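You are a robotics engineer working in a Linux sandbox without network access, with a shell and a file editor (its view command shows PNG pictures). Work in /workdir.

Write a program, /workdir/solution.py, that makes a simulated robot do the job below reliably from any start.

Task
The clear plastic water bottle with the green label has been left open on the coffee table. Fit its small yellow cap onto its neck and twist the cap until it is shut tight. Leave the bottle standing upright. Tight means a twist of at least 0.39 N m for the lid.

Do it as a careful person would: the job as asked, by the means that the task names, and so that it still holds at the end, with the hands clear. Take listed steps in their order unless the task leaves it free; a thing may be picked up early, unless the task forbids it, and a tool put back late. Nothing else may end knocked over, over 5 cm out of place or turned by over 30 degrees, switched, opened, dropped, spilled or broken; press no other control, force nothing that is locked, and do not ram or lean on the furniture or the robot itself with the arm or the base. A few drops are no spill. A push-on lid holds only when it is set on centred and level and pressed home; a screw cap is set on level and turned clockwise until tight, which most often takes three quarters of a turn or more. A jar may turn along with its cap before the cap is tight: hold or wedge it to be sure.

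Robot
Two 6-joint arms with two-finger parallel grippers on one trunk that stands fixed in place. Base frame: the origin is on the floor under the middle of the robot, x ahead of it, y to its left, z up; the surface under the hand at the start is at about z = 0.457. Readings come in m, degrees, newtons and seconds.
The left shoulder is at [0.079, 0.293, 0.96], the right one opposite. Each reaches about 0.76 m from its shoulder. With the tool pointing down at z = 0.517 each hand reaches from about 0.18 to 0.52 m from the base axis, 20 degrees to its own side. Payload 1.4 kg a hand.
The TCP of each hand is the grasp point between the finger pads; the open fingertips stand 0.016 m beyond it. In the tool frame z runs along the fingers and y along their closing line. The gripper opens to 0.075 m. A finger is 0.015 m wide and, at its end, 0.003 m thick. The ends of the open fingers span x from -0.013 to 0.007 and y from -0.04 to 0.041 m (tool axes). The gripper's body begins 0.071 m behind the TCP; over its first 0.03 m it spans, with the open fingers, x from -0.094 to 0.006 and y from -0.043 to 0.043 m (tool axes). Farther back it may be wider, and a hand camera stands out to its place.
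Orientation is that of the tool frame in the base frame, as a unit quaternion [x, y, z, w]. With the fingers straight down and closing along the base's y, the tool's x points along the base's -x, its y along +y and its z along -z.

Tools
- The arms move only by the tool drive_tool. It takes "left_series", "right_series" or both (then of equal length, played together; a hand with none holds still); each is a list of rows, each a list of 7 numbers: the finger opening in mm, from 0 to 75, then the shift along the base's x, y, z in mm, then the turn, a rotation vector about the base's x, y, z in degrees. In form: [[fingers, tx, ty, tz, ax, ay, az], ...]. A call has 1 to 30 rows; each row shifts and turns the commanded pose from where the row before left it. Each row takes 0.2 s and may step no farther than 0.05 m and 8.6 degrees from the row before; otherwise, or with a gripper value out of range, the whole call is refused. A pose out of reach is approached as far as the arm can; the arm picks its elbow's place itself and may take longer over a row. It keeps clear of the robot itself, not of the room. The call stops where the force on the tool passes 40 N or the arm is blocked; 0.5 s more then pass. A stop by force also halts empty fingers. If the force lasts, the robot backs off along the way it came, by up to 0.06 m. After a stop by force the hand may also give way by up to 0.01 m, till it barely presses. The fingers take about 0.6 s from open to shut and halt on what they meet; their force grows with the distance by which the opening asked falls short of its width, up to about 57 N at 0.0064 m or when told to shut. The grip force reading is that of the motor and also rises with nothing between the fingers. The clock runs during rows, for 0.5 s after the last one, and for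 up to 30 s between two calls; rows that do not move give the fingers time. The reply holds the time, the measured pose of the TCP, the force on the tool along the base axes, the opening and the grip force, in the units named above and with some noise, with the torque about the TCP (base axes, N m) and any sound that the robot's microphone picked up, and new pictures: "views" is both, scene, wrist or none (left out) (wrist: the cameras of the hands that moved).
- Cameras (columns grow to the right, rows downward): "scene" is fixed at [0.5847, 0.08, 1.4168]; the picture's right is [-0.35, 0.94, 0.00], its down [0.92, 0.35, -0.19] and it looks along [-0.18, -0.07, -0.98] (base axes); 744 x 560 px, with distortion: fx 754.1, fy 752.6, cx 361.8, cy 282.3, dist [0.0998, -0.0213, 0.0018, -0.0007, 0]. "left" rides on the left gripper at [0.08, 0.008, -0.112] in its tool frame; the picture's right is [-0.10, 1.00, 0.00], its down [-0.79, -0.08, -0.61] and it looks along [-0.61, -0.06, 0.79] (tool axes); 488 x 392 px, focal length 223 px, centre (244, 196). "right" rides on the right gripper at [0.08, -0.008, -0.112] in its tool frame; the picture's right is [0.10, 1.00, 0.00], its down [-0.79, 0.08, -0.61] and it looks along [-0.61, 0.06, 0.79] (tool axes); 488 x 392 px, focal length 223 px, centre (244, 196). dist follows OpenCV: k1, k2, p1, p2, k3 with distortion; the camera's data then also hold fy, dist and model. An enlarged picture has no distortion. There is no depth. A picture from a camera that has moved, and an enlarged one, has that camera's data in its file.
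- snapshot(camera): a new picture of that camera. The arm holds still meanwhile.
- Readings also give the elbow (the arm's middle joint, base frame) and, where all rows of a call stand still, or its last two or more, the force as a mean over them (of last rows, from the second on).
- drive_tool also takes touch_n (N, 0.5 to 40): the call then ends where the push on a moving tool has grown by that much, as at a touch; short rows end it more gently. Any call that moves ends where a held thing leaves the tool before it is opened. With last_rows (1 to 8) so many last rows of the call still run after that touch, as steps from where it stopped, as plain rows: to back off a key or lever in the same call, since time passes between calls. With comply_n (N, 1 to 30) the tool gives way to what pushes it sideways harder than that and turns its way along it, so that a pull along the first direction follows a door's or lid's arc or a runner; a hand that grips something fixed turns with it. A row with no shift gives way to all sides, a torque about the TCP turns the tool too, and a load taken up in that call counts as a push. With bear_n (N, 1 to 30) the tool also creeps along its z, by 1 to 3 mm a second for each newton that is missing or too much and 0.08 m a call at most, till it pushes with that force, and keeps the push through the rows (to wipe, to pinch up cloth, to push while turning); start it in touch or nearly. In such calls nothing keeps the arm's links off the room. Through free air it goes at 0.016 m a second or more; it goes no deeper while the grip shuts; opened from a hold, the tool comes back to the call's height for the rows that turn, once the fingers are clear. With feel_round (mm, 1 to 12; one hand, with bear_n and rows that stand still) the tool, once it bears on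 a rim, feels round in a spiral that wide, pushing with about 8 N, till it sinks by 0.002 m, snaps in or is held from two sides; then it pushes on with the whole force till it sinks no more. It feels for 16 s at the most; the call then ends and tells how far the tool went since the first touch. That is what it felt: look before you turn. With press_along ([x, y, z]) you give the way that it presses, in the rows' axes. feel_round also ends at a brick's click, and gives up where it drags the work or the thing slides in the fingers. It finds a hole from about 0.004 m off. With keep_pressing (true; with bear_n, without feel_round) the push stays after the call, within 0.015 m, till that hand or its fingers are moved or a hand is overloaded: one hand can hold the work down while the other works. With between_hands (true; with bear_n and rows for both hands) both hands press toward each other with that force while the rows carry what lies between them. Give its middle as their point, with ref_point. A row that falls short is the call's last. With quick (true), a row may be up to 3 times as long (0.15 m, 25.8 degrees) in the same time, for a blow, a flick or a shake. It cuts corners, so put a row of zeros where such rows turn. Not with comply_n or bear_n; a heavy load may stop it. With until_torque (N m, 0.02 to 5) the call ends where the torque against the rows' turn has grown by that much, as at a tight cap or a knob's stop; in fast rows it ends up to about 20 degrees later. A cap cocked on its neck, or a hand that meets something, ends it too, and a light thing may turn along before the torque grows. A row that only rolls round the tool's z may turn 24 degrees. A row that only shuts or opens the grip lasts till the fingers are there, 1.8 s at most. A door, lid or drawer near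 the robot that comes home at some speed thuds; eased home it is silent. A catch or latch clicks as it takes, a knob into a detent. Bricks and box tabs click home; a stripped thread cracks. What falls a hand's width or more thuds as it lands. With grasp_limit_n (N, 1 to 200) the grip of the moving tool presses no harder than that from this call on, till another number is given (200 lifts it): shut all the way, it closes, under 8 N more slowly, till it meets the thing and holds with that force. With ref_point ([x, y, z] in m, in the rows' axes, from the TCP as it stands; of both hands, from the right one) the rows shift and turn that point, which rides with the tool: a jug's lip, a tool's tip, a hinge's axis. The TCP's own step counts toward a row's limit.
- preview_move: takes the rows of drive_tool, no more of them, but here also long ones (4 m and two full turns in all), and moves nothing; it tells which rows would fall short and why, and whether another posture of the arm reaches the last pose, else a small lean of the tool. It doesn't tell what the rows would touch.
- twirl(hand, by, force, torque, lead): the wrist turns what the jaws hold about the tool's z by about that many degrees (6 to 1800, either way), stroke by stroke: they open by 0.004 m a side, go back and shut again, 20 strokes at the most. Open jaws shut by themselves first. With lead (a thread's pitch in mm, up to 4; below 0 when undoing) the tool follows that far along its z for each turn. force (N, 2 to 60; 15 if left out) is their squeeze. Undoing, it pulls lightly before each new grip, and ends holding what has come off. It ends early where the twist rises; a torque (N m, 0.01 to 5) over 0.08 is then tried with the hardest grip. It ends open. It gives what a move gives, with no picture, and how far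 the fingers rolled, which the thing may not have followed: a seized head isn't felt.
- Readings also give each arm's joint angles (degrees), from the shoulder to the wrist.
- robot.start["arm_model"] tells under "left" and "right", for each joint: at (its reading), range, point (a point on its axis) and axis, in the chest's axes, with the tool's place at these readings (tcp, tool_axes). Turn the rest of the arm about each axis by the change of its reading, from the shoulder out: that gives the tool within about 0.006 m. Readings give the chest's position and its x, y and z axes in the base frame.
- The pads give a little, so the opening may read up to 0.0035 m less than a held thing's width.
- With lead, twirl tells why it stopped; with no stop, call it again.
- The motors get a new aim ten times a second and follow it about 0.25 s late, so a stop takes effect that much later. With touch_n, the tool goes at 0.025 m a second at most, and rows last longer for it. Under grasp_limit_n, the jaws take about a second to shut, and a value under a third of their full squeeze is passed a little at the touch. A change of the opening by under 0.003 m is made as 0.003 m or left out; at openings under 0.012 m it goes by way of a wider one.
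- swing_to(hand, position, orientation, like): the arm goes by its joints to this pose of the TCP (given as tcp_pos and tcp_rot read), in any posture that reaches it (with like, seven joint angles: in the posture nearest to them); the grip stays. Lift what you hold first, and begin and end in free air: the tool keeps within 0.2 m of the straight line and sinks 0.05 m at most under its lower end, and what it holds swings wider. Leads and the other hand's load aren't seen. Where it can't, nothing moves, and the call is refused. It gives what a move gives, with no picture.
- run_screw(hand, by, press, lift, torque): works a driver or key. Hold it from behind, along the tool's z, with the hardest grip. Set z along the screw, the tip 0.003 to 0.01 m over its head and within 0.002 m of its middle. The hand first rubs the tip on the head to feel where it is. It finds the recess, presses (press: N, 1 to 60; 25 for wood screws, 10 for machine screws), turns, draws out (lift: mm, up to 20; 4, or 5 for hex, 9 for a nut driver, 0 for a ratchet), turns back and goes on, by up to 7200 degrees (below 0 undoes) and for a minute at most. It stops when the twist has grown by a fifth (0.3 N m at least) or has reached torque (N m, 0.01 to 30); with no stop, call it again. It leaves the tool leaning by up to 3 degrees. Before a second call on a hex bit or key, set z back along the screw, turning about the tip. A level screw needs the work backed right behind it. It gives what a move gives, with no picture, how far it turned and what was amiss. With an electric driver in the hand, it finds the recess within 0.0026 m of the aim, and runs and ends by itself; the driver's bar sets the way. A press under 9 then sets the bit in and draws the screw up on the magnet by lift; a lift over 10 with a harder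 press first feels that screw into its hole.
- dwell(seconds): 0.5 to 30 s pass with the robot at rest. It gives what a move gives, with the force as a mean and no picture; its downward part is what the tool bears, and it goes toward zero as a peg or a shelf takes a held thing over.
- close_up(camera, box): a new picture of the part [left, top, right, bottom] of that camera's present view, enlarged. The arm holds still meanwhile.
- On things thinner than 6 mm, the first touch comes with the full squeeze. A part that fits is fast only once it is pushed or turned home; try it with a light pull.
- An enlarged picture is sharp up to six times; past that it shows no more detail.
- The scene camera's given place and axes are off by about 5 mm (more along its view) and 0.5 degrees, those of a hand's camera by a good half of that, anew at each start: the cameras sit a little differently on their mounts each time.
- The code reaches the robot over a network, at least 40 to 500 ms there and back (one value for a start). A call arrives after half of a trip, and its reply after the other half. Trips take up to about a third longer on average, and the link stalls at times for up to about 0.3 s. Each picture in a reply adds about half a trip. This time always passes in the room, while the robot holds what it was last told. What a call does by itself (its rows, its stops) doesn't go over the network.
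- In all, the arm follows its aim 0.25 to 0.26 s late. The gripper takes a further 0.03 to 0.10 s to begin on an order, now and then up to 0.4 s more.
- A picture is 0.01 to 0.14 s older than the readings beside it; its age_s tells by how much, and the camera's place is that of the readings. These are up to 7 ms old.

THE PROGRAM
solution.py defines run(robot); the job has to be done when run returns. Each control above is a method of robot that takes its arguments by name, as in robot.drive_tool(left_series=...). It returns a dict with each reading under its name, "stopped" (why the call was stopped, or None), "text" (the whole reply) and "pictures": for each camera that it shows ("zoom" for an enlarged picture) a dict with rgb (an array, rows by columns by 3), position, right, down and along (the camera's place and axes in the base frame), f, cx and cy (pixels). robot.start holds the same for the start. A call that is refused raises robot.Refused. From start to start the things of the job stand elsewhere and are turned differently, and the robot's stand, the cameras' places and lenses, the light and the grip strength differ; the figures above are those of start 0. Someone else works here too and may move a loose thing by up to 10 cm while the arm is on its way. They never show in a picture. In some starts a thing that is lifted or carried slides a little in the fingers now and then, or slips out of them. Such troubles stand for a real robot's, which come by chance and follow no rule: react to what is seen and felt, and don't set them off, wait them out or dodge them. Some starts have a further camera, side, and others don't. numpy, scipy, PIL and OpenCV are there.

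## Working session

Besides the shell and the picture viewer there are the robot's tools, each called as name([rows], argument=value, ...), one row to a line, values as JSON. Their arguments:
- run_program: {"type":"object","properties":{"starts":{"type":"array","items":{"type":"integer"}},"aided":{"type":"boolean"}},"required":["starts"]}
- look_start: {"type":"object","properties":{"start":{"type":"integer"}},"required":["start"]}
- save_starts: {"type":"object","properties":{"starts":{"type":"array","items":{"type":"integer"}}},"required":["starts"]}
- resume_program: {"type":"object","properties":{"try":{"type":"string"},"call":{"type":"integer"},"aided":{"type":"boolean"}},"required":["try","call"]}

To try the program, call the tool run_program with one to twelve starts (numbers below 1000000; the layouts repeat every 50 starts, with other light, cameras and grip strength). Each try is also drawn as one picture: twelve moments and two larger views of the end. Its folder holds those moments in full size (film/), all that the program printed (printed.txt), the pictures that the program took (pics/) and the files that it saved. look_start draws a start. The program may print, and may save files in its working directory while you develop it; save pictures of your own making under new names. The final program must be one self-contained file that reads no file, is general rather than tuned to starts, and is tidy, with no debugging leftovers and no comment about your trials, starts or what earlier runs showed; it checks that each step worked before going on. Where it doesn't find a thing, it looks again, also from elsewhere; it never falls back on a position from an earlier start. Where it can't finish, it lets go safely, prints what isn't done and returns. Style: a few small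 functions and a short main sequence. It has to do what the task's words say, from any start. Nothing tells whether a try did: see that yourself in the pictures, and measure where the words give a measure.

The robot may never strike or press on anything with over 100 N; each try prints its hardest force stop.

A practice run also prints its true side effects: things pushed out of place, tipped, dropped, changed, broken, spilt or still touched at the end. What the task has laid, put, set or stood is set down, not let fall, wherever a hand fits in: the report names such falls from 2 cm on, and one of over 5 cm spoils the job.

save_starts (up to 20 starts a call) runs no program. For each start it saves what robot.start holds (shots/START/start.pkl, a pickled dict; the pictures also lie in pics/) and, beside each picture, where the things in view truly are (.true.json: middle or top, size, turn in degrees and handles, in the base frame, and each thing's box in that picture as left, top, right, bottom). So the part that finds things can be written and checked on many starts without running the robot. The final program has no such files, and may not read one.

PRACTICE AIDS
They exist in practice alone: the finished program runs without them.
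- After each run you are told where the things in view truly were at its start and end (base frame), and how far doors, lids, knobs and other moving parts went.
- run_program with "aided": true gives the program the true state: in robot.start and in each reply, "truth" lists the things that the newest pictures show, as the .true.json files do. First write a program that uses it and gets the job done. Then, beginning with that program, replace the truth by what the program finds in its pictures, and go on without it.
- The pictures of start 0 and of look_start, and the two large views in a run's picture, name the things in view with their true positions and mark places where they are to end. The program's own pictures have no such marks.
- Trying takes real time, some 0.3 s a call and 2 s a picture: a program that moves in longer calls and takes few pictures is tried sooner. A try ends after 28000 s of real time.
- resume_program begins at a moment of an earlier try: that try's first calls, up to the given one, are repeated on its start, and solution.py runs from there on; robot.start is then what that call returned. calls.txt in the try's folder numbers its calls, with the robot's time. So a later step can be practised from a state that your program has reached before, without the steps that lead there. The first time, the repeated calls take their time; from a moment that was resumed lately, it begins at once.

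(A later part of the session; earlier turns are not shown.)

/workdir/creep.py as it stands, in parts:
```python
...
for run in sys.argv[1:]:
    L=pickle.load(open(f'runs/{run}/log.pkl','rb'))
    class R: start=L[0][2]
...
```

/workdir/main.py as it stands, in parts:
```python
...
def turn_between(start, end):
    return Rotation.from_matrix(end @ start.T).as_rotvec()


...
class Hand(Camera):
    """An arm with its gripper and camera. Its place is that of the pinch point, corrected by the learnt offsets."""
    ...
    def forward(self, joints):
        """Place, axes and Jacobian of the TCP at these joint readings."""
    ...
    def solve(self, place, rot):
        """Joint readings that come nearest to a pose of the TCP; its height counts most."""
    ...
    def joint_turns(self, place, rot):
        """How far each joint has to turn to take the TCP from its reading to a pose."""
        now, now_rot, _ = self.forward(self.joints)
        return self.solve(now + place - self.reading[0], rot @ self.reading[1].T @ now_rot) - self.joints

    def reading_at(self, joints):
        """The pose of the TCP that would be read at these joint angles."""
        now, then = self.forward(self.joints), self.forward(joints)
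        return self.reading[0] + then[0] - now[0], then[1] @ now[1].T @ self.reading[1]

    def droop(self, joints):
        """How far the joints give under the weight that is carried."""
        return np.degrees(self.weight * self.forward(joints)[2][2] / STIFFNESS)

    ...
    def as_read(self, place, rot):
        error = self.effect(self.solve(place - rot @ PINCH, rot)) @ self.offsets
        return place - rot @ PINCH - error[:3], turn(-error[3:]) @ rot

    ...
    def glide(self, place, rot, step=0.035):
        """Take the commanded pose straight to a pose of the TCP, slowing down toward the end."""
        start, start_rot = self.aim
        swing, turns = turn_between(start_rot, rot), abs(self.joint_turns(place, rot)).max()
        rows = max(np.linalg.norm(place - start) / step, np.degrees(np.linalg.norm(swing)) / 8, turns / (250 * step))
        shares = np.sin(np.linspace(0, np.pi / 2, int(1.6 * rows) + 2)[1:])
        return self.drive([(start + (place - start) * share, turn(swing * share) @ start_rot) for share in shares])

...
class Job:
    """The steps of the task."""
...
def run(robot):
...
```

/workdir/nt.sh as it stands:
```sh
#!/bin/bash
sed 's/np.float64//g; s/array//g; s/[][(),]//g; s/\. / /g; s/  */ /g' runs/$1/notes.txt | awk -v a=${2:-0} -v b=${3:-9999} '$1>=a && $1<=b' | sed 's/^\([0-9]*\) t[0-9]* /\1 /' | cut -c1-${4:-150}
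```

```bash
cd /workdir; ./nt.sh 033_start100 48 100 190 | grep -v "happ\|fingers \|grain"; echo ...; ./nt.sh 033_start100 183 270 190 | grep -v "happ\|fingers \|grain"
```

```text
48 rel 0.0 -0.0 13.9 L 0.4 -0.4 T 0.0 0.0 13.0 t0/0 N -0.8 0.0 1.1 lag -7.9 ld 0.5 -0.0 1.5 q 89 86
48 HOLD_BOTTLE | lid 563 135 670 y-119 t0 bot 563 135 563 y72 t0
64 choose right 7.7 56.2 82 0.6
66 settle right 514.1 63.4 587.8 miss -1 0 -3 sag 0 0.1 -0.2 -0.3 -0.1 -0.2
68 measure bottle ok 571.4 147.6 676.4 d 3.1 6.4 7.4 lean -0 -0 q0.71 l0.89 | lid 563 135 670 y-119 t0 bot 563 135 563 y72 t0
70 settle right 541.6 103.5 583.1 miss -2 -1 -2 1 0 2 sag 0.1 -0.3 0.1 0.2 0.1 -0 
73 settle right 558.3 127.7 582.5 miss -2 -2 -3 -2 -2 -3 1 1 3 sag 0.1 0.2 0.1 0.2 -0 -0.2
77 settle right 575.8 151.2 583.7 miss 1 2 3 -2 -1 -2 1 1 4 -1 1 1 sag 0.1 -0.3 -0.1 -0.2 -0 -0.1
78 grip 0 36 right 575.5 154.2 588.4 lag 0.2 1.2 2.1 F 4.2 3.2 0.0 w 0.0616 34.2
78 MAKE_ROOM | lid 565 133 670 y-119 t1 bot 564 134 564 y72 t1
83 choose left 10.5 20 23.2 110 
84 STOP stopped in row 17 right hand: the arm was blocked; the commanded pose is now the measured one
84 PRINT close_bottle: stopped in row 17 right hand: the arm was blocked; the commanded pose is now the measured one
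84 WITHDRAW | lid 563 131 671 y-120 t2 bot 559 129 564 y72 t2
85 grip 75 right 571.1 150.1 591.8 lag 0.5 0.3 2.6 F -1.0 -1.4 1.1 w 0.0745 0.1
87 nudge 0 0 158 right 519.3 69.1 750.2 lag 2.6 1.9 3.2 F 2.3 1.8 -3.9 w 0.0745 0.1
88 SURVEY | lid 554 127 670 y-120 t0 bot 554 127 563 y72 t0
90 measure bottle ok 554.6 129 645.6 d -2.4 -1 -23.4 lean -0 0 q0.95 l1.00 | lid 554 127 670 y-120 t0 bot 554 127 563 y72 t0
91 measure cap ok 421.2 326.1 424.1 d -8.3 7.1 -39.4 lean 0 0 q0.58 l0.90 | lid 554 127 670 y-120 t0 bot 554 127 563 y72 t0
94 measure bottle ok 558.7 133.8 666 d 3.2 2.3 -3 lean 0 -0 q0.63 l1.00 | lid 554 127 670 y-120 t0 bot 554 127 563 y72 t0
94 HOLD_BOTTLE | lid 554 127 670 y-120 t0 bot 554 127 563 y72 t0
95 choose right 0.0 41.006
98 measure bottle FAIL 558 135.2 669.4 d 0.9 1.3 0.4 lean 0 -0 q0.47 l1.00 | lid 554 127 670 y-120 t0 bot 554 127 563 y72 t0
99 measure bottle FAIL 582.7 159.9 659 d 1.6 8 -10 lean -0 0 q0.28 l0.35 | lid 554 127 670 y-120 t0 bot 554 127 563 y72 t0
99 PRINT close_bottle: the bottle is no longer where it was
99 WITHDRAW | lid 554 127 670 y-120 t0 bot 554 127 563 y72 t0
100 SURVEY | lid 554 127 670 y-120 t0 bot 554 127 563 y72 t0
...
183 nudge 0 0 30 left 559.1 127 684.4 lag -1.8 2 -8.2 F 6.6 -3.1 -3.0 w 0.0554 0.1
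183 PUT_BOTTLE_BACK | lid 556 128 667 y-27 t0 bot 556 127 564 y70 t0
184 nudge 0 0 62.6 left 556.1 130 742.1 lag -4.4 4.8 -13.2 F -1.0 -0.1 -2.4 w 0.0554 0.0
186 STOP stopped in row 17 right hand: the arm was blocked; the commanded pose is now the measured one
186 PRINT close_bottle: stopped in row 17 right hand: the arm was blocked; the commanded pose is now the measured one
186 WITHDRAW | lid 553 126 668 y-27 t2 bot 550 123 564 y70 t2
187 grip 75 right 560.8 141 566 lag -0.2 -0.3 -0.4 F 3.2 3.3 -4.5 w 0.0745 0.1
189 nudge 0 0 181.5 right 507 60.2 748.7 lag 1.9 0.6 1.3 F 2.1 1.5 -5.3 w 0.0745 0.1
190 SURVEY | lid 546 120 667 y-27 t0 bot 546 120 563 y70 t0
192 measure bottle ok 546.1 121.7 639.2 d -3.4 -2.3 -29.8 lean -0 0 q0.94 l0.97 | lid 546 120 667 y-27 t0 bot 546 120 563 y70 t0
193 measure cap ok 420.7 326.5 421.9 d -8.8 7.5 -41.6 lean 0 0 q0.59 l0.91 | lid 546 120 667 y-27 t0 bot 546 120 563 y70 t0
194 measure cap FAIL 537.6 118.8 524.2 d 1.6 0.8 60.7 lean -0 0 q0.31 l0.63 | lid 546 120 667 y-27 t0 bot 546 120 563 y70 t0
195 measure cap FAIL 187.1 -199.6 404.1 d -23.4 -20.6 -59.4 lean 0 0 q0.22 l0.62 | lid 546 120 667 y-27 t0 bot 546 120 563 y70 t0
198 measure bottle ok 556.4 132.5 657.1 d 8.4 7 -11.9 lean -0 0 q0.80 l1.00 | lid 546 120 667 y-27 t0 bot 546 120 563 y70 t0
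198 HOLD_BOTTLE | lid 546 120 667 y-27 t0 bot 546 120 563 y70 t0
199 choose right 0.5 26.018
202 measure bottle ok 554.6 130.6 661.5 d 7.2 3.5 -7.5 lean 0 0 q0.76 l0.99 | lid 546 120 667 y-27 t0 bot 546 120 563 y70 t0
204 choose right 0.3 56 78 0.6
206 settle right 499.3 48.4 564.4 miss -1 -1 1 sag 0.1 0.6 -0.5 0.9 0.3 0.4
208 measure bottle ok 554.4 131 670.6 d -1.2 1 1.6 lean -0 -0 q0.75 l0.97 | lid 546 120 667 y-27 t0 bot 546 120 563 y70 t0
210 settle right 528.7 90.1 565.9 miss -2 0 -2 -2 -1 -1 sag 0.3 0.6 -0.4 1.2 0.4 0.3
211 settle right 542.2 114.4 563.9 miss 1 0 1 sag 0.2 0.5 -0.4 1.5 0.3 0.1
212 settle right 559.6 136.7 564.8 miss -1 1 0 sag 0.3 0.5 -0.4 1.5 0.4 0.1
213 grip 0 36 right 557.7 139.6 564.2 lag 5.7 3.8 13.6 F -2.5 -2.7 4.1 w 0.0616 34.8
213 PUT_BOTTLE_BACK | lid 547 120 667 y-27 t0 bot 547 120 564 y70 t0
215 settle right 557.1 139 576.9 miss 2 3 6 1 1 2 sag 0.1 -0.1 -0.2 1.7 -0.2 0.1
216 settle right 559.1 138.7 580.6 miss -1 -3 -1 sag 0.1 -0.2 0.2 1.6 -0.1 -0 
217 STOP stopped in row 6 right hand: the held thing left the tool; the commanded pose is now the measured one
217 PRINT close_bottle: stopped in row 6 right hand: the held thing left the tool; the commanded pose is now the measured one
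217 WITHDRAW | lid 555 123 667 y-27 t1 bot 553 124 564 y70 t1
218 grip 75 right 570.5 152.4 611.1 lag -0.6 -0.3 -1.4 F 2.7 2.4 -2.4 w 0.0748 0.1
220 nudge 0 0 144.8 right 518.2 66.8 751.1 lag -0.1 -2 -5.7 F 2.5 2.3 -6.3 w 0.0748 0.0
221 SURVEY | lid 550 125 667 y-27 t0 bot 550 125 563 y70 t0
223 measure bottle ok 550.3 126.6 639 d -0.7 -0.4 -30 lean -0 0 q0.94 l0.98 | lid 550 125 667 y-27 t0 bot 550 125 563 y70 t0
224 measure cap ok 420.3 326.8 420.1 d -9.2 7.8 -43.4 lean 0 0 q0.58 l0.92 | lid 550 125 667 y-27 t0 bot 550 125 563 y70 t0
225 measure cap FAIL 542.6 124.2 524 d 0.6 0.2 60.5 lean -0 0 q0.32 l0.66 | lid 550 125 667 y-27 t0 bot 550 125 563 y70 t0
226 measure cap FAIL 190.6 -196.9 412.9 d -19.9 -17.9 -50.6 lean 0 0 q0.24 l0.62 | lid 550 125 667 y-27 t0 bot 550 125 563 y70 t0
229 measure bottle ok 560.6 137.1 657.2 d 8.1 8.6 -11.8 lean -0 0 q0.81 l1.00 | lid 550 125 667 y-27 t0 bot 550 125 563 y70 t0
229 HOLD_BOTTLE | lid 550 125 667 y-27 t0 bot 550 125 563 y70 t0
231 choose right 1.0 71.084
234 measure bottle ok 558.2 135.7 660.9 d 2.6 8.8 -8.1 lean -0 0 q0.89 l1.00 | lid 550 125 667 y-27 t0 bot 550 125 563 y70 t0
241 choose right 4.3 56.2 78 0.6
243 settle right 502.9 52.4 565.5 miss 0 0 0 sag 0 0.3 -0.5 -0.2 -0.3 0.3
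245 measure bottle ok 559.1 137.1 671.6 d -0.1 1.9 2.6 lean -0 0 q0.74 l0.98 | lid 550 125 667 y-27 t0 bot 550 125 563 y70 t0
247 settle right 531.7 94.6 566 miss -1 0 -2 -1 -1 -1 sag 0.1 0.4 -0.6 0.4 -0.3 0.4
248 settle right 547.3 118.8 564.5 miss 0 0 1 sag 0.1 0.4 -0.7 0.4 -0.3 0.4
249 settle right 563.2 142.1 564.2 miss 0 0 1 sag 0.1 0.4 -0.6 0.4 -0.3 0.6
250 grip 0 36 right 560.3 145 563.2 lag 2.4 1.8 5.8 F 0.4 0.9 -0.2 w 0.0616 33.7
250 PUT_BOTTLE_BACK | lid 550 125 667 y-27 t0 bot 550 125 563 y70 t0
251 settle right 561.1 141.7 574.4 miss -1 3 4 sag -0.1 0.1 -0.4 0.3 -0.5 0.2
252 settle right 558 135.6 575.5 miss 0 0 3 sag -0.1 0 -0.4 0.1 -0.8 0.2
253 settle right 562.6 138.4 571.4 miss -4 -2 -8 sag -0 0.1 -0.1 0.8 -0.6 0.2
254 settle right 558.5 138 562.8 miss 0 -2 -2 sag -0.1 0.3 -0.3 0.2 -0.1 0.1
254 carry 558.4 136 588.4 | lid 548 119 667 y-27 t0 bot 548 119 564 y70 t0
254 WITHDRAW | lid 548 119 667 y-27 t0 bot 548 119 564 y70 t0
255 grip 75 right 558.6 138.1 561.4 lag 3.5 3.1 7.7 F -0.6 -0.3 3.1 w 0.0745 0.1
257 nudge 0 0 193.3 right 505.8 53.7 751.2 lag 1.4 -1.2 -4.3 F 2.3 1.5 -3.0 w 0.0745 0.0
260 choose right 1.0 70.725
263 measure bottle ok 553.1 133.2 660.8 d 2.2 8.7 -8.2 lean -0 0 q0.81 l1.00 | lid 548 119 667 y-28 t0 bot 548 119 563 y69 t0
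263 WITHDRAW | lid 548 119 667 y-28 t0 bot 548 119 563 y69 t0
265 END | lid 548 119 667 y-28 t0 bot 548 119 563 y69 t0
```

```bash
cd /workdir; cat > jj.py <<'E'
import sys,pickle,numpy as np
np.set_printoptions(suppress=True,linewidth=200,precision=1)
I=pickle.load(open(f'runs/{sys.argv[1]}/log.pkl','rb')); a,b=int(sys.argv[2]),int(sys.argv[3]); H=sys.argv[4] if len(sys.argv)>4 else 'right'
prev=None; aim=np.array(I[0][2][H+'_tcp_pos'])*1000
for n,(nm,kw,out) in enumerate(I):
    if H+'_tcp_pos' not in out: continue
    p=np.array(out[H+'_tcp_pos'])*1000; j=np.array(out[H+'_joint angles'])
    if nm=='drive_tool' and H+'_series' in kw:
        rows=np.array(kw[H+'_series']); aim=aim+rows[:,1:4].sum(0)
        if a<=n<=b: print(n,'t%.1f'%out['time'],len(rows),'cmd',rows[:,1:7].sum(0),'aim',aim,'at',p,'j',np.delete(j,2),'F',np.array(out[H+'_ft_force']),(out['stopped'] or '')[:40])
        if 'out of reach' in out['text']: aim=p; print('   oor')
    if out.get('stopped'): aim=p
print(I[0][2]['chest position'],I[0][2]['arm_model'][H]['range'])
E
python3 jj.py 033_start103 44 53;python3 jj.py 033_start103 97 105;  python3 jj.py 033_start100 14 20; python3 jj.py 033_start100 74 86;  python3 jj.py 033_start100 184 187; python3 jj.py 033_start100 212 218
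```

```text
44 t33.3 10 cmd [   3.4    1.5 -212.5   -0.    -0.    -0. ] aim [568.3 -59.8 534.4] at [569.8 -58.3 538.8] j [ 25.4  92.7  63.5 -17.8  90.2   0.4] F [-3.4 -1.3  3.8] 
47 t37.8 11 cmd [ 17.2   4.8 -51.8  -0.2   0.4  -0.6] aim [585.5 -55.1 482.6] at [591.9 -48.9 490. ] j [ 25.4 113.4  29.   -4.6  90.7   0.6] F [ 3.2  2.  -1.8] 
48 t38.9 2 cmd [ 4.2  4.6  8.7  0.6 -0.7  0.9] aim [589.8 -50.4 491.2] at [583.5 -52.4 483.3] j [ 25.3 112.4  32.6  -6.2  90.1   0.3] F [ 1.6  0.6 -1.9] 
49 t39.9 1 cmd [-2.8 -1.8 -4.7 -0.6  0.4 -0.7] aim [587.  -52.3 486.5] at [585.4 -50.1 485.3] j [ 25.5 112.6  31.9  -6.2  90.4   0.5] F [ 2.7  1.1 -1.5] 
51 t42.8 10 cmd [-28.3 -11.2 -36.1  -1.4   3.6   0.2] aim [558.7 -63.5 450.5] at [568.9 -58.3 462.2] j [ 25.5 116.4  28.6  -4.   90.6   0.5] F [0.6 0.3 1.8] 
52 t44.5 5 cmd [15.4  6.6  8.6  2.1 -4.3  0.3] aim [574.1 -56.9 459.1] at [578.9 -52.8 467.2] j [ 25.5 116.2  30.4  -9.8  90.2   0.5] F [ 3.3  1.5 -2.7] 
53 t48.8 2 cmd [0. 0. 0. 0. 0. 0.] aim [574.1 -56.9 459.1] at [575.1 -55.5 461.8] j [ 25.4 116.8  30.3  -9.8  90.1   0.3] F [-4.4 -1.   3.6] 
[0.0001, -0.0001, 0.96] [[-148.0, 173.0], [-88.0, 118.0], [0.0, 0.0], [2.0, 175.0], [-88.0, 88.0], [2.0, 178.0], [-118.0, 118.0]]
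97 t85.5 11 cmd [-13.7  -9.5 -79.7  -2.5   4.4   0.2] aim [566.1 -62.3 454. ] at [574.1 -55.6 461.5] j [ 25.5 117.6  27.8  -7.   90.3   0.1] F [1.4 1.7 1.2] 
98 t87.2 5 cmd [31.5 17.5 36.7  2.9 -4.9 -0.3] aim [597.6 -44.8 490.7] at [590.  -46.4 482.3] j [ 25.6 115.   29.1  -8.4  90.2   0.7] F [-3.1 -2.2  0.4] 
99 t88.1 1 cmd [ 0.3 -2.1  0.4 -0.8  0.3  0.2] aim [597.9 -46.9 491.1] at [592.  -47.3 483.4] j [ 25.5 115.4  27.6  -7.   90.3   0.2] F [ 2.7  1.2 -4.3] 
101 t90.4 7 cmd [-13.6  -5.  -24.4   1.4  -1.5  -0.2] aim [584.2 -51.9 466.6] at [588.5 -49.5 472.7] j [ 25.4 116.6  30.2 -13.5  90.3   0.4] F [-3.5 -1.1  4.6] 
102 t91.5 2 cmd [-0.6  0.9 -1.7  0.1 -0.5  0.4] aim [583.7 -51.  465. ] at [586.9 -49.  470. ] j [ 25.5 117.   30.5 -14.5  90.2   0.4] F [-3.4 -0.3  3.5] 
103 t92.6 1 cmd [-1.7 -2.8 -2.4 -0.3  0.4 -0.3] aim [582.  -53.7 462.6] at [586.9 -50.1 468.9] j [ 25.4 117.1  30.7 -15.2  90.1   0.4] F [-2.6 -0.8  4.3] 
104 t93.5 1 cmd [-3.1 -0.1 -2.4 -0.3  0.6 -0.1] aim [579.  -53.8 460.2] at [583.  -51.  465.6] j [ 25.5 117.1  31.5 -15.6  90.2   0.4] F [-2.5 -1.   4. ] 
105 t97.7 2 cmd [0. 0. 0. 0. 0. 0.] aim [579.  -53.8 460.2] at [579.9 -51.7 462.7] j [ 25.6 117.3  31.3 -14.9  90.4   0.5] F [ 4.5  2.7 -4. ] 
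[0.0001, -0.0001, 0.96] [[-148.0, 173.0], [-88.0, 118.0], [0.0, 0.0], [2.0, 175.0], [-88.0, 88.0], [2.0, 178.0], [-118.0, 118.0]]
14 t27.7 10 cmd [   2.3    1.1 -213.4    0.     0.    -0. ] aim [563.7 -49.9 554.5] at [565.1 -47.9 558.5] j [ 27.3  88.4  73.4 -29.4  92.8   1.2] F [-7.1 -3.   7.1] 
17 t31.7 8 cmd [ 15.2   4.3 -58.7   0.    0.9   0. ] aim [578.9 -45.7 495.8] at [583.1 -41.6 501.7] j [ 26.8 105.2  48.7 -21.2  92.2   1.2] F [-6.1 -1.9  5.4] 
19 t34.4 7 cmd [ -1.8   0.4 -19.   -0.4  -0.2  -0.4] aim [577.1 -45.3 476.8] at [582.1 -41.8 483.3] j [ 26.9 111.1  40.1 -18.2  92.6   1.3] F [-4.3 -2.9  6.3] 
20 t37.4 2 cmd [0. 0. 0. 0. 0. 0.] aim [577.1 -45.3 476.8] at [581.8 -41.8 482.1] j [ 27.  111.3  40.1 -18.5  92.7   1.3] F [-0.4  0.   1.5] 
[0.0, -0.0, 0.96] [[-148.0, 173.0], [-88.0, 118.0], [0.0, 0.0], [2.0, 175.0], [-88.0, 88.0], [2.0, 178.0], [-118.0, 118.0]]
74 t88.4 9 cmd [15.5 25.   1.  -0.3 -0.5 -0.2] aim [554.4 144.2 592.8] at [558.2 143.9 599.7] j [ 37.7 115.6  32.6 -51.8  73.2  -2.1] F [-5.6 -4.3  6.3] 
75 t89.6 2 cmd [ 4.4  2.8  8.6  0.8 -0.1 -0.2] aim [558.8 147.  601.4] at [561.2 146.1 604.4] j [ 37.7 115.5  31.5 -50.6  73.2  -1.7] F [-5.4 -4.3  7.1] 
76 t90.6 1 cmd [-3.4 -3.1 -6.9 -0.5 -0.3 -0. ] aim [555.5 143.9 594.5] at [558.3 144.6 598.9] j [ 37.9 115.8  32.  -51.2  73.9  -2. ] F [ 1.7  0.8 -0.9] 
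77 t91.9 2 cmd [ 4.1  2.3  9.3  1.1 -0.3  0.6] aim [559.6 146.3 603.8] at [560.2 144.7 601.4] j [ 37.7 116.1  31.1 -51.1  73.4  -1.7] F [-2.8 -1.8  2.7] 
78 t93.7 2 cmd [0. 0. 0. 0. 0. 0.] aim [559.6 146.3 603.8] at [559.8 147.5 605.9] j [ 37.8 116.2  30.8 -51.9  73.   -1.7] F [4.2 3.2 0. ] 
84 t101.2 17 cmd [18.6 16.6 80.3  5.8 -8.5 -0. ] aim [578.2 162.9 684. ] at [555.2 143.4 606.9] j [ 37.8 110.2  41.3 -53.6  73.2  -2.1] F [ 2.5  0.1 -1.6] stopped in row 17 (right hand): the arm 
85 t102.6 2 cmd [0. 0. 0. 0. 0. 0.] aim [555.2 143.4 606.9] at [555.7 143.7 609.5] j [ 37.8 110.2  41.3 -54.2  73.2  -2.1] F [-1.  -1.4  1.1] 
86 t107.0 18 cmd [-53.7 -83.8  -1.5  -0.3  -0.1  -0. ] aim [501.5  59.6 605.4] at [499.7  60.1 605.5] j [ 33.6  97.9  81.8 -82.1  69.3  -2.7] F [ 2.4  1.7 -5.4] 
[0.0, -0.0, 0.96] [[-148.0, 173.0], [-88.0, 118.0], [0.0, 0.0], [2.0, 175.0], [-88.0, 88.0], [2.0, 178.0], [-118.0, 118.0]]
186 t272.5 17 cmd [24.2 19.1 78.8  5.9 -8.   0.3] aim [568.1 152.7 646.6] at [545.8 135.1 585.4] j [ 38.2 109.6  44.4 -52.   75.   -2.8] F [ 0.7  0.5 -1. ] stopped in row 17 (right hand): the arm 
187 t273.9 2 cmd [0. 0. 0. 0. 0. 0.] aim [545.8 135.1 585.4] at [545.6 134.8 585. ] j [ 38.2 109.7  44.4 -52.   74.9  -2.8] F [ 3.2  3.3 -4.5] 
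[0.0, -0.0, 0.96] [[-148.0, 173.0], [-88.0, 118.0], [0.0, 0.0], [2.0, 175.0], [-88.0, 88.0], [2.0, 178.0], [-118.0, 118.0]]
212 t317.1 7 cmd [15.9 23.   0.8 -0.4 -0.3  0.1] aim [536.6 129.3 569.6] at [544.2 130.1 583.8] j [ 37.7 110.6  44.8 -55.1  73.6  -3.3] F [-3.9 -3.3  6.2] 
213 t318.9 2 cmd [0. 0. 0. 0. 0. 0.] aim [536.6 129.3 569.6] at [542.3 133.1 583.2] j [ 38.  110.7  44.4 -54.5  73.7  -3.3] F [-2.5 -2.7  4.1] 
214 t323.3 18 cmd [24.6 19.5 79.4  6.  -8.   0.3] aim [561.1 148.8 649. ] at [540.7 130.2 591.9] j [ 38.  106.9  50.7 -56.6  74.1  -3.5] F [ 1.6  1.3 -9.2] 
215 t324.9 4 cmd [-0.2  3.2  3.3  0.3  0.5  0.7] aim [561.  152.  652.3] at [541.7 132.5 595.9] j [ 38.1 106.6  50.5 -56.5  74.   -3.3] F [ 1.1  1.2 -8.5] 
216 t326.4 3 cmd [ 2.6 -5.8  0.1 -0.4 -0.4  0.3] aim [563.5 146.2 652.4] at [543.8 132.1 599.5] j [ 37.7 106.1  50.8 -56.4  73.   -3.4] F [  3.4   3.6 -10.4] 
217 t328.9 12 cmd [ -2.6  -4.8 -27.5  -0.9   0.8  -0.6] aim [561.  141.3 624.9] at [554.9 145.3 630.8] j [ 37.7 106.2  47.6 -59.3  71.8  -3.1] F [ 0.9  1.  -0.5] stopped in row 6 (right hand): the held 
218 t330.3 2 cmd [0. 0. 0. 0. 0. 0.] aim [554.9 145.3 630.8] at [554.3 145.  629.4] j [ 37.8 106.2  47.8 -59.3  72.   -3.4] F [ 2.7  2.4 -2.4] 
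[0.0, -0.0, 0.96] [[-148.0, 173.0], [-88.0, 118.0], [0.0, 0.0], [2.0, 175.0], [-88.0, 88.0], [2.0, 178.0], [-118.0, 118.0]]
```

```bash
cd /workdir; cat > off.py <<'E'
# offline replay of a logged run with main.py (or another version); stops at call N and hands back the Job
import sys,pickle,numpy as np,importlib
np.set_printoptions(suppress=True,linewidth=200,precision=1)
class Stop(BaseException): pass
def replay(run,N,mod='main',hook=None):
    M=importlib.import_module(mod); I=pickle.load(open(f'runs/{run}/log.pkl','rb'))
    class R:
        class Refused(Exception): pass
        start=I[0][2]; n=0
        def __getattr__(s,name):
            def call(**kw):
                s.n+=1
                if s.n>N: raise Stop
                nm,k,out=I[s.n]; assert nm==name,(s.n,nm,name); return out
            return call
    r=R(); jobs=[]; init=M.Job.__init__
    def ini(s,rob): jobs.append(s); init(s,rob)
    M.Job.__init__=ini
    if hook: hook(M,r)
    try: M.run(r)
    except Stop: pass
    M.Job.__init__=init
    return M,jobs[0],I
E
cat > t9.py <<'E'
from off import *
def hook(M,r):
    def settle(self, place, rot, within, step=0.035):
        target = self.as_read(place, rot)
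        for slack in np.linspace(1, 2.2, 7):
            need = self.joint_turns(*target)
            lead = self.sag + self.droop(self.joints + need) + M.FRICTION * (need / 0.15).clip(-1, 1)
            command = self.solve(*self.forward(self.joints + need + lead)[:2])
            place, rot = self.reading_at(command - lead)
            print(r.n+1,'tgt',target[0]*1000,'want',self.joints+need,self.reading_at(self.joints+need)[0]*1000,'lead',lead,'cmd',command,self.reading_at(command)[0]*1000,'exp',place*1000)
            self.glide(*self.reading_at(command), step)
            print('    got',self.joints,self.reading[0]*1000,'model-read',(self.forward(self.joints)[0]-self.reading[0])*1000)
            miss, askew = np.linalg.norm(place - self.reading[0]), np.linalg.norm(M.turn_between(self.reading[1], rot))
            if miss < slack * within and askew < slack * (0.01 + 5 * within):
                return
    M.Hand.settle=settle
cp=replay(sys.argv[1],int(sys.argv[2]),'main_v8',hook)
E
cp main.py main_v8.py; python3 t9.py 033_start103 104; python3 t9.py 033_start100 84 | tail -6
```

```text
47 tgt [587.7 -50.6 487.4] want [ 25.3 112.5  31.3  -5.6  90.3   0.5] [587.7 -50.6 487.4] lead [-0.2  0.6 -0.1 -0.   0.3  0. ] cmd [ 25.1 113.1  31.2  -5.6  90.6   0.6] [585.5 -55.1 482.6] exp [587.7 -50.6 487.4]
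    got [ 25.4 113.4  29.   -4.6  90.7   0.6] [591.9 -48.9 490. ] model-read [ 0.2 -0.3  0.1]
48 tgt [587.7 -50.6 487.4] want [ 25.4 112.5  31.3  -5.5  90.4   0.4] [587.8 -50.6 487.4] lead [-0.2 -1.1  1.7 -1.1 -0.4 -0.4] cmd [ 25.2 111.4  33.   -6.5  90.   -0. ] [589.8 -50.4 491.2] exp [587.8 -50.6 487.5]
    got [ 25.3 112.4  32.6  -6.2  90.1   0.3] [583.5 -52.4 483.3] model-read [ 0.1 -0.3  0.1]
49 tgt [587.7 -50.6 487.4] want [ 25.4 112.5  31.5  -5.7  90.5   0.4] [587.7 -50.6 487.4] lead [-0.  -0.1  0.5 -0.2  0.4 -0. ] cmd [ 25.4 112.3  32.   -5.8  90.8   0.3] [587.  -52.3 486.5] exp [587.7 -50.6 487.4]
    got [ 25.5 112.6  31.9  -6.2  90.4   0.5] [585.4 -50.1 485.3] model-read [ 0.3 -0.2  0. ]
51 tgt [588.9 -48.8 465. ] want [ 25.6 117.7  28.   -4.2  90.4   0.6] [562.3 -61.5 453.4] lead [-0.   0.2  0.1  0.5  0.   0. ] cmd [ 25.6 117.7  28.5  -3.9  90.5   0.6] [558.7 -63.5 450.5] exp [562.1 -61.6 453.5]
    got [ 25.5 116.4  28.6  -4.   90.6   0.5] [568.9 -58.3 462.2] model-read [ 0.2 -0.6 -0.2]
52 tgt [588.9 -48.8 465. ] want [ 25.5 117.3  28.   -8.3  90.5   0.4] [579.8 -53.1 466.5] lead [-0.1  0.7  0.3 -0.4 -0.2 -0.3] cmd [ 25.3 117.7  28.9  -9.   90.3   0.2] [574.1 -56.9 459.1] exp [579.6 -53.2 466.5]
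    got [ 25.5 116.2  30.4  -9.8  90.2   0.5] [578.9 -52.8 467.2] model-read [-0.3 -0.2 -0.5]
close_bottle: the cap is not between the fingers
97 tgt [600.2 -42.5 486.6] want [ 25.5 117.5  28.   -5.5  90.2   0.6] [568.1 -57.8 457.8] lead [-0.3  0.5 -0.1 -0.   0.  -0.6] cmd [ 25.2 117.7  28.5  -6.   90.2  -0.1] [566.1 -62.3 454. ] exp [567.8 -57.9 457.9]
    got [ 25.5 117.6  27.8  -7.   90.3   0.1] [574.1 -55.6 461.5] model-read [ 0.1 -0.2 -0.3]
98 tgt [600.2 -42.5 486.6] want [ 25.5 115.3  28.   -8.7  90.3   0.5] [595.8 -44.6 486.9] lead [-0.1 -1.   0.9  0.2 -0.1  0.1] cmd [ 25.4 114.4  28.9  -8.5  90.2   0.6] [597.6 -44.8 490.7] exp [595.8 -44.6 486.9]
    got [ 25.6 115.   29.1  -8.4  90.2   0.7] [590.  -46.4 482.3] model-read [0.4 0.3 0.2]
99 tgt [600.2 -42.5 486.6] want [ 25.6 114.9  28.   -7.8  90.3   0.5] [595.3 -44.8 488. ] lead [-0.2 -0.5 -0.5  0.7  0.1 -0.5] cmd [ 25.3 114.4  28.   -7.1  90.5   0. ] [597.9 -46.9 491.1] exp [592.6 -46.1 485.3]
    got [ 25.5 115.4  27.6  -7.   90.3   0.2] [592.  -47.3 483.4] model-read [0.2 0.2 0.4]
101 tgt [604.1 -41.1 462.7] want [ 25.5 117.7  30.  -14.3  90.3   0.5] [583.2 -51.  465.2] lead [-0.2 -0.5  0.9 -0.5 -0.1  0.1] cmd [ 25.3 117.2  30.8 -14.7  90.2   0.6] [584.2 -51.9 466.6] exp [583.2 -51.  465.2]
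    got [ 25.4 116.6  30.2 -13.5  90.3   0.4] [588.5 -49.5 472.7] model-read [ 0.5 -0.1  0.2]
102 tgt [604.1 -41.1 462.7] want [ 25.5 117.7  29.9 -14.2  90.2   0.3] [583.3 -51.  465.2] lead [-0.1  0.1  0.3 -0.9 -0.3 -0.2] cmd [ 25.4 117.7  30.4 -15.2  89.9   0.1] [583.7 -51.  465. ] exp [583.2 -51.  465.2]
    got [ 25.5 117.   30.5 -14.5  90.2   0.4] [586.9 -49.  470. ] model-read [-0.2 -0.3 -0.2]
103 tgt [604.1 -41.1 462.7] want [ 25.5 117.7  30.  -14.1  90.2   0.4] [583.4 -50.9 465.1] lead [-0.2  0.4 -0.1 -0.3  0.  -0.2] cmd [ 25.3 117.7  30.8 -15.   90.2   0.2] [582.  -53.7 462.6] exp [582.9 -51.2 465.2]
    got [ 25.4 117.1  30.7 -15.2  90.1   0.4] [586.9 -50.1 468.9] model-read [0.3 0.3 0.5]
104 tgt [604.1 -41.1 462.7] want [ 25.5 117.7  29.8 -14.1  90.3   0.5] [583.5 -50.9 465.1] lead [ 0.   0.5 -0.1  0.3  0.2 -0. ] cmd [ 25.5 117.7  30.9 -14.6  90.5   0.5] [579.  -53.8 460.2] exp [582.8 -51.2 465.2]
    got [ 25.5 117.1  31.5 -15.6  90.2   0.4] [583.  -51.  465.6] model-read [0.5 0.2 0.3]
76 tgt [559.5 145.6 602.3] want [ 37.8 115.8  31.6 -51.1  73.4  -1.9] [559.5 145.7 602.3] lead [ 0.3  0.8  0.  -0.2  0.6 -0.3] cmd [ 38.1 116.6  31.6 -51.4  73.9  -2.2] [555.5 143.9 594.5] exp [559.5 145.7 602.3]
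    got [ 37.9 115.8  32.  -51.2  73.9  -2. ] [558.3 144.6 598.9] model-read [0.1 0.1 0.2]
77 tgt [559.5 145.6 602.3] want [ 37.8 115.9  31.5 -51.3  73.3  -1.8] [559.5 145.6 602.3] lead [-0.1  0.4 -0.8 -0.1 -0.4  0.3] cmd [ 37.7 116.2  30.8 -51.4  72.9  -1.6] [559.6 146.3 603.8] exp [559.5 145.6 602.3]
    got [ 37.7 116.1  31.1 -51.1  73.4  -1.7] [560.2 144.7 601.4] model-read [-0.2  0.4  0.4]
84 tgt [560.2 147.7 620.7] want [ 37.8 110.2  40.2 -55.2  73.1  -1.8] [560.2 147.8 620.7] lead [ 0.1 -3.  -0.7 -5.8  0.1 -0.4] cmd [ 37.9 107.2  39.5 -61.   73.2  -2.2] [578.2 162.9 684. ] exp [560.2 147.8 620.7]
close_bottle: stopped in row 17 (right hand): the arm was blocked; the commanded pose is now the measured one
```

```bash
cd /workdir; for s in "105 56 70" "105 120 129" "117 50 61" "120 57 82" "128 143 161"; do set -- $s; echo "== $1"; python3 jj.py 033_start$1 $2 $3 | grep -v "^\[" | sed 's/np.float64//g; s/[][(),]//g; s/  */ /g' | cut -c1-170; done; ./nt.sh 033_start120 56 83 170 | grep -v "happ\|fingers \|grain"
```

```text
== 105
61 t75.7 16 cmd 27.1 13.7 71.7 4.2 -8.3 0.6 aim 600.3 80.5 634.5 at 575.5 65.6 580.1 j 26.4 110.7 41.1 -45.7 51.3 -10.2 F 2.4 1.4 -10.2 
62 t77.1 4 cmd -0.7 1.8 3.6 0.3 0. 0.7 aim 599.6 82.4 638. at 575.7 66.8 583.6 j 26.5 109.7 42.1 -45.8 51.2 -10. F 4.2 2. -11.9 
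63 t81.9 21 cmd -125.4 9. -14.1 -1.9 -0.4 19.4 aim 474.2 91.3 624. at 457.1 75. 584.8 j 30. 98.4 73.6 -61.9 36.4 -16. F 3.2 0.4 -9. 
64 t84.4 10 cmd -2. -3.8 -24.4 -0.7 0.7 -0.8 aim 472.2 87.6 599.6 at 459.3 76.6 575.8 j 30. 101. 70.3 -61.9 36.6 -16.5 F -2.5 -2. 0.3 
65 t86.8 9 cmd -16.7 -14.5 -38.2 -4. 6.6 -1.8 aim 455.5 73. 561.4 at 460. 76.6 574.2 j 30. 101.5 69.6 -61.8 36.7 -16. F -2.9 -2.5 6.6 
66 t88.8 2 cmd 0. 0. 0. 0. 0. 0. aim 455.5 73. 561.4 at 460.6 76.5 574.9 j 29.9 101.5 69.6 -61.8 36.6 -16. F -0.6 -0.4 -0.5 
67 t90.2 2 cmd 0. 0. 0. 0. 0. 0. aim 455.5 73. 561.4 at 460.2 76.5 575. j 29.9 101.5 69.6 -61.8 36.4 -15.9 F 0.2 -0.7 0.7 
== 105
123 t174.9 13 cmd 20.8 14.5 55.9 4.2 -6.6 1.3 aim 476.2 87.5 617.3 at 457.3 73.5 580.7 j 30. 98.9 73.5 -62.3 37.1 -16.2 F 1.6 1.7 -9.7 
124 t176.3 4 cmd 0.1 1.7 6. 0.5 0.1 0.8 aim 476.3 89.2 623.3 at 458.1 74.7 585.1 j 29.9 98.3 74. -62.3 36.9 -16.2 F 1.5 1.6 -9.8 
125 t180.1 16 cmd 94.4 -10.3 4.1 1.6 0.5 -19.1 aim 570.7 78.9 627.4 at 553.7 71.6 596.3 j 27.8 103.8 55.6 -55.4 51.1 -9.2 F -7.8 -3.5 4.4 
126 t181.5 4 cmd -3.9 -0.5 -5.5 -0.5 -0.3 -0.3 aim 566.8 78.4 621.9 at 552.6 69.7 591.3 j 27.9 104.1 55.9 -55.5 52. -9.5 F -1. -1.3 -1.7 
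127 t184.5 12 cmd 1.8 -0.9 -14.5 0.1 0.2 -0.1 aim 568.6 77.5 607.4 at 552.2 68.7 576. j 27.8 108.4 50.5 -54.5 52. -9.5 F -6.3 -2.9 3.1 
128 t187.5 12 cmd -21.8 -13.7 -50. -4.3 7.5 -1. aim 546.8 63.8 557.4 at 551.7 69. 574. j 27.9 109. 49.7 -54.3 52.2 -9.3 F -3.6 -1.6 4.9 
129 t189.5 2 cmd 0. 0. 0. 0. 0. 0. aim 546.8 63.8 557.4 at 551.8 69.6 574.7 j 27.9 108.9 49.6 -54.4 52.1 -9.3 F 0.6 -0.9 0.6 
== 117
55 t68.0 12 cmd 21.3 10.3 53. 3.1 -6.6 1.5 aim 523.2 22.7 616.8 at 503. 11.9 581.3 j 20.6 98.9 70.3 -55. 30.7 -18.8 F 3.6 2.1 -9.8 
56 t70.7 10 cmd -48.1 38.4 1.8 0.7 -0.1 1.7 aim 475.1 61.1 618.7 at 455.8 48.7 582.7 j 27. 97.6 78.1 -64.9 34.4 -15. F 0.5 0.6 -7.3 
57 t73.4 10 cmd -1.8 -5. -23.9 -0.6 0.4 -0.1 aim 473.2 56.1 594.8 at 460.5 48.7 573. j 26.8 100.6 74.1 -64.8 34.4 -15.1 F -4.7 -2.4 4.9 
58 t75.6 8 cmd -19.2 -9.2 -33.6 -3.6 5.8 -1. aim 454. 47. 561.2 at 457.1 49.4 568.9 j 27. 101. 73.7 -64.1 34.3 -15.5 F -4.2 -3.4 9.5 
59 t76.9 2 cmd 0. 0. 0. 0. 0. 0. aim 454. 47. 561.2 at 457.3 48.8 567.2 j 27. 101.2 73.7 -64.2 34.7 -15.5 F -1.3 -0.3 2.4 
60 t79.1 2 cmd 0. 0. 0. 0. 0. 0. aim 454. 47. 561.2 at 457.3 48.7 567. j 27. 101.2 73.7 -64. 34.7 -15.6 F -1. -0.4 0.9 
== 120
62 t91.6 8 cmd 11.6 8.7 35.3 2.7 -3.8 2.4 aim 287.2 -0.5 602.1 at 279.1 -9.1 584.7 j 30.2 92.2 116.5 -85.5 24.9 -30. F -0.5 0.7 -6.4 
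63 t97.9 27 cmd 144. 76.3 6. 1.7 0.1 -13.9 aim 431.2 75.9 608.1 at 422.5 69.2 595.4 j 31.2 94.5 85.3 -71. 36. -15.5 F -3.2 -3.1 4.1 
64 t99.2 2 cmd -1.1 -5.2 -7.7 -0.9 0.5 -0.7 aim 430.1 70.7 600.4 at 423.7 68.6 595.3 j 31.1 94.7 85.2 -71.3 36.1 -15.3 F -1.2 -1. 1.6 
65 t100.6 2 cmd -4.6 -3.3 -10.3 -1.3 1.1 -0.7 aim 425.5 67.4 590. at 422.7 69.5 594.9 j 31.3 94.8 85.2 -71.3 36.3 -15.4 F 0.5 -0.5 0.5 
66 t101.9 2 cmd -0.5 -4.9 -6.4 -0.6 0.2 -0.8 aim 425. 62.5 583.6 at 423.4 68.3 594.1 j 31.1 95.1 85.2 -72. 36.3 -15.4 F -1.5 -2. 5.8 
67 t103.1 2 cmd -3.9 -0.2 -2.6 -0.3 0.1 0.3 aim 421.1 62.3 581. at 421.4 69. 594.1 j 31.3 95.3 85.2 -72.5 36. -15.8 F -1.2 0.2 3.9 
68 t104.5 2 cmd -0.2 -2.1 -1. -0.1 0.5 -0.3 aim 420.9 60.2 580. at 421.6 68.3 594. j 31.3 95.4 85.3 -73. 36.2 -15.6 F 0.9 -0.5 4. 
69 t105.7 2 cmd 3. 2.2 4.2 0.3 -0.8 0.1 aim 423.9 62.4 584.2 at 421.7 68.2 594.3 j 31.2 95.3 85.3 -73. 36.1 -15.8 F -1.4 -0.8 2.9 
70 t108.2 8 cmd -2.1 -0.5 -18.4 -0.1 0.3 0. aim 421.7 61.8 565.8 at 420.5 75.8 593.2 j 31.6 97.6 81.5 -73.8 34. -14.6 F -5.3 -3.8 14.1 
71 t110.5 7 cmd 1.5 -4.7 -1.9 -0.3 -0.3 -0.4 aim 423.2 57.1 563.9 at 420.5 75.8 593.2 j 31.5 97.9 81.2 -74.2 33.8 -14.5 F -4.4 -0.5 10.3 
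72 t112.9 8 cmd -1.5 -3.5 -2.2 -0.3 0.5 -0.3 aim 421.7 53.6 561.7 at 419.7 74.7 592.8 j 31.5 97.9 81.7 -74.7 33.7 -15. F -1.4 0.9 7. 
73 t114.8 5 cmd -0.7 7.6 2.1 0. 2.5 0.6 aim 421. 61.2 563.8 at 420.5 76.1 593.4 j 31.5 97.9 81.3 -74.2 33.7 -14.5 F -2.6 -1. 7.2 
74 t116.8 6 cmd -4. -9.4 -17. -2.2 1.3 -1.5 aim 417. 51.8 546.8 at 422.7 77.2 592.4 j 31.5 98. 80.3 -72.8 33.7 -13.9 F -3.8 -1.8 13.6 
75 t118.7 5 cmd -9.7 -8.6 -11.7 -1.1 0.8 0. aim 407.3 43.3 535. at 421.4 76.4 592. j 31.5 98.3 80.4 -73.8 33.6 -14. F -3. 0.3 13. 
76 t120.2 2 cmd 0. 0. 0. 0. 0. 0. aim 407.3 43.3 535. at 407.6 49.1 540.1 j 30.9 101.4 81.7 -67.3 39. -17.6 F -2. -0.7 3.2 
77 t121.8 2 cmd 0. 0. 0. 0. 0. 0. aim 407.3 43.3 535. at 409.6 48. 539.5 j 30.7 101.5 81.5 -67.3 39.2 -17.8 F -0.1 0.2 2.4 
== 128
146 t216.0 11 cmd 19.3 12.5 45.2 3.6 -6. 0.3 aim 431.7 52.3 590.2 at 416. 40. 562.7 j 29.5 99.3 86.8 -76.1 39.7 -15.3 F -1.2 -1.5 -4.4 
147 t217.3 3 cmd 7.2 5.5 8.9 0.7 -0.9 0.3 aim 438.9 57.8 599.1 at 418.5 42.2 564.2 j 29.6 98.7 86.5 -74.5 39.8 -15.2 F -2. -1.6 -6.2 
148 t219.1 5 cmd 5.5 2.2 8.9 1.1 -1.8 0.1 aim 444.4 59.9 608. at 423.1 44.4 570.6 j 29.5 98.2 86.5 -75.4 39.8 -14.7 F 0.3 0.1 -7.2 
149 t223.2 17 cmd 20.1 -100.2 -5.3 -1. -0.8 -6.9 aim 464.5 -40.3 602.8 at 451.4 -42.2 584.9 j 17.1 96. 95. -82.5 33.6 -18.2 F -1.2 1.7 -3.2 
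150 t224.7 4 cmd -10.2 -6.2 -17.7 -1.3 2.8 -1.2 aim 454.4 -46.5 585. at 449.9 -43.1 583.9 j 17.2 96.1 95.4 -83. 33.9 -18.4 F 0.2 1.6 -0.3 
151 t225.8 2 cmd -2.5 -3.3 -5.9 -0.4 1. -0.6 aim 451.9 -49.8 579.1 at 449.6 -43.5 583.6 j 17.1 96.2 95.4 -83.1 33.9 -18.5 F 0.7 1.7 0.4 
152 t226.8 1 cmd -1. -2.9 -4.4 -0.3 0.5 -0.8 aim 450.9 -52.7 574.7 at 449.8 -44.2 583.3 j 17.1 96.2 95.4 -83.2 34. -18.3 F 0.9 2. 1.3 
153 t227.9 2 cmd -1.1 -1.9 -3.7 -0.3 0.2 -0.4 aim 449.8 -54.6 571.1 at 449.6 -45.3 582.9 j 16.8 96.5 95.2 -83.5 33.5 -18.3 F 0.5 1.1 2.3 
154 t229.0 2 cmd -4.1 2.1 -1.7 -0.2 0.2 0.4 aim 445.7 -52.4 569.4 at 448.6 -44.5 583.1 j 17. 96.7 95.3 -84.1 33.7 -18.2 F 0.4 0.4 0.8 
155 t230.2 2 cmd 4.2 -0.7 4.2 0. -0.8 -0.1 aim 449.9 -53.1 573.5 at 449. -45.2 583.1 j 16.9 96.6 95.3 -84.1 33.6 -18.2 F 0.1 1. 1.9 
156 t232.5 8 cmd -3.1 0.3 -18.8 -0.2 0.1 0.2 aim 446.8 -52.8 554.7 at 448.6 -41.1 581.6 j 16.8 98.7 92.3 -85.6 31.5 -16.4 F -2.9 -2.1 10.9 
157 t234.8 8 cmd 1.6 0.9 0.3 -0.1 -0.9 0.2 aim 448.4 -51.9 555. at 447.6 -40. 581.5 j 16.8 99.1 91.7 -85.9 30.8 -16.4 F -4. -1.6 13.2 
158 t236.7 6 cmd -21.4 -0.3 -17.8 -0.7 7.1 0.7 aim 427. -52.2 537.2 at 446. -37.6 580.7 j 17.2 99.4 91.4 -85.8 30.6 -16.1 F -2.9 -2. 11.3 
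159 t238.7 6 cmd 4.3 -7.2 -6.3 -1.5 -1.3 -1.8 aim 431.2 -59.3 530.9 at 447.4 -39.4 579.8 j 16.8 99.5 91.2 -85.5 30.4 -16.3 F -3.5 -2. 16.2 
160 t240.6 6 cmd -5.1 1.5 -2.2 -0.3 0.2 0.5 aim 426.1 -57.8 528.7 at 445.7 -37.9 579.9 j 17.1 99.6 91.1 -85.9 30.3 -16.4 F -1. -1.4 13.5 
161 t241.9 2 cmd 0. 0. 0. 0. 0. 0. aim 426.1 -57.8 528.7 at 436.6 -53.5 542. j 17. 101.9 91.5 -79.8 36. -20.7 F 1.4 -0.1 2.7 
56 grip 0 36 right 274.9 -1.5 564.4 lag 0.2 0.8 1.4 F -0.8 -0.2 -0.6 w 0.0624 32.0
56 MAKE_ROOM | lid 279 -14 670 y-71 t0 bot 279 -14 564 y138 t0
61 choose left 501.0 0 45.1 130 
62 settle right 278.3 -2.3 580.7 miss -3 1 -1 sag -0 -0.2 -0 0.5 -0.3 -0.1
69 settle right 424.2 73.8 589.5 miss -3 -5 -11 -4 -4 -11 -3 -5 -11 -4 -4 -10 -2 -5 -10 -2 -4 -10 -2 -4 -10 sag -0.1 1.9 0.8 2 2 -1.4
72 settle right 421.9 80.5 588.4 miss -1 -12 -24 -1 -12 -24 0 -11 -24 sag -0.8 2 1.3 2 2 -2 
75 settle right 423.5 82.2 587.5 miss -1 -12 -27 -3 -13 -25 -2 -12 -25 sag -0.7 2 1.4 2 2 -2 
75 carry 422 70 457 | lid 429 81 671 y-76 t9 bot 420 67 566 y132 t9
76 grip 75 right 410.1 54.5 534.3 lag 0.3 5.8 5.1 F -2.0 -0.7 3.2 w 0.0752 0.0
77 grip 0 36 right 412.2 53.3 533.7 lag 2.3 4.7 4.5 F -0.1 0.2 2.4 w 0.062 33.7
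78 choose left 0.0 10 48.3 160 
78 TIGHTEN | lid 412 53 670 y-77 t0 bot 412 53 564 y131 t0
81 measure bottle ok 411.6 48.8 665 d 0.5 -0.6 -4 lean -0 0 q0.85 l0.99 | lid 412 53 670 y-77 t0 bot 412 53 564 y131 t0
81 PRINT close_bottle: the bottle is no longer where it was
81 WITHDRAW | lid 412 53 670 y-77 t0 bot 412 53 564 y131 t0
83 grip 75 right 411.9 52.7 533.3 lag 2.1 4.1 4.1 F 0.3 1.4 -0.1 w 0.0748 0.0
```

```bash
cd /workdir; cat > solution.py <<'E'
import numpy as np
np.set_printoptions(suppress=True,precision=1)
def run(robot):
    p0=np.array(robot.start.get('right_tcp_pos',[0.5598,0.1475,0.6059]))*1000; aim=np.array([559.6,146.3,603.8])
    def go(n,row):
        nonlocal aim
        o=robot.drive_tool(right_series=[[0]+row]*n); aim=aim+n*np.array(row[:3]); p=np.array(o['right_tcp_pos'])*1000
        print(n,row,'lag',p-aim,'moved',p-p0,np.array(o['right_joint angles']),o['stopped'])
        if o['stopped']: aim=p
    for k in range(5): go(4,[1.1,1.0,5,0.35,-0.5,0])
    go(8,[-5,-5,0,0,0,0])
E
```

```text
(no output)
```

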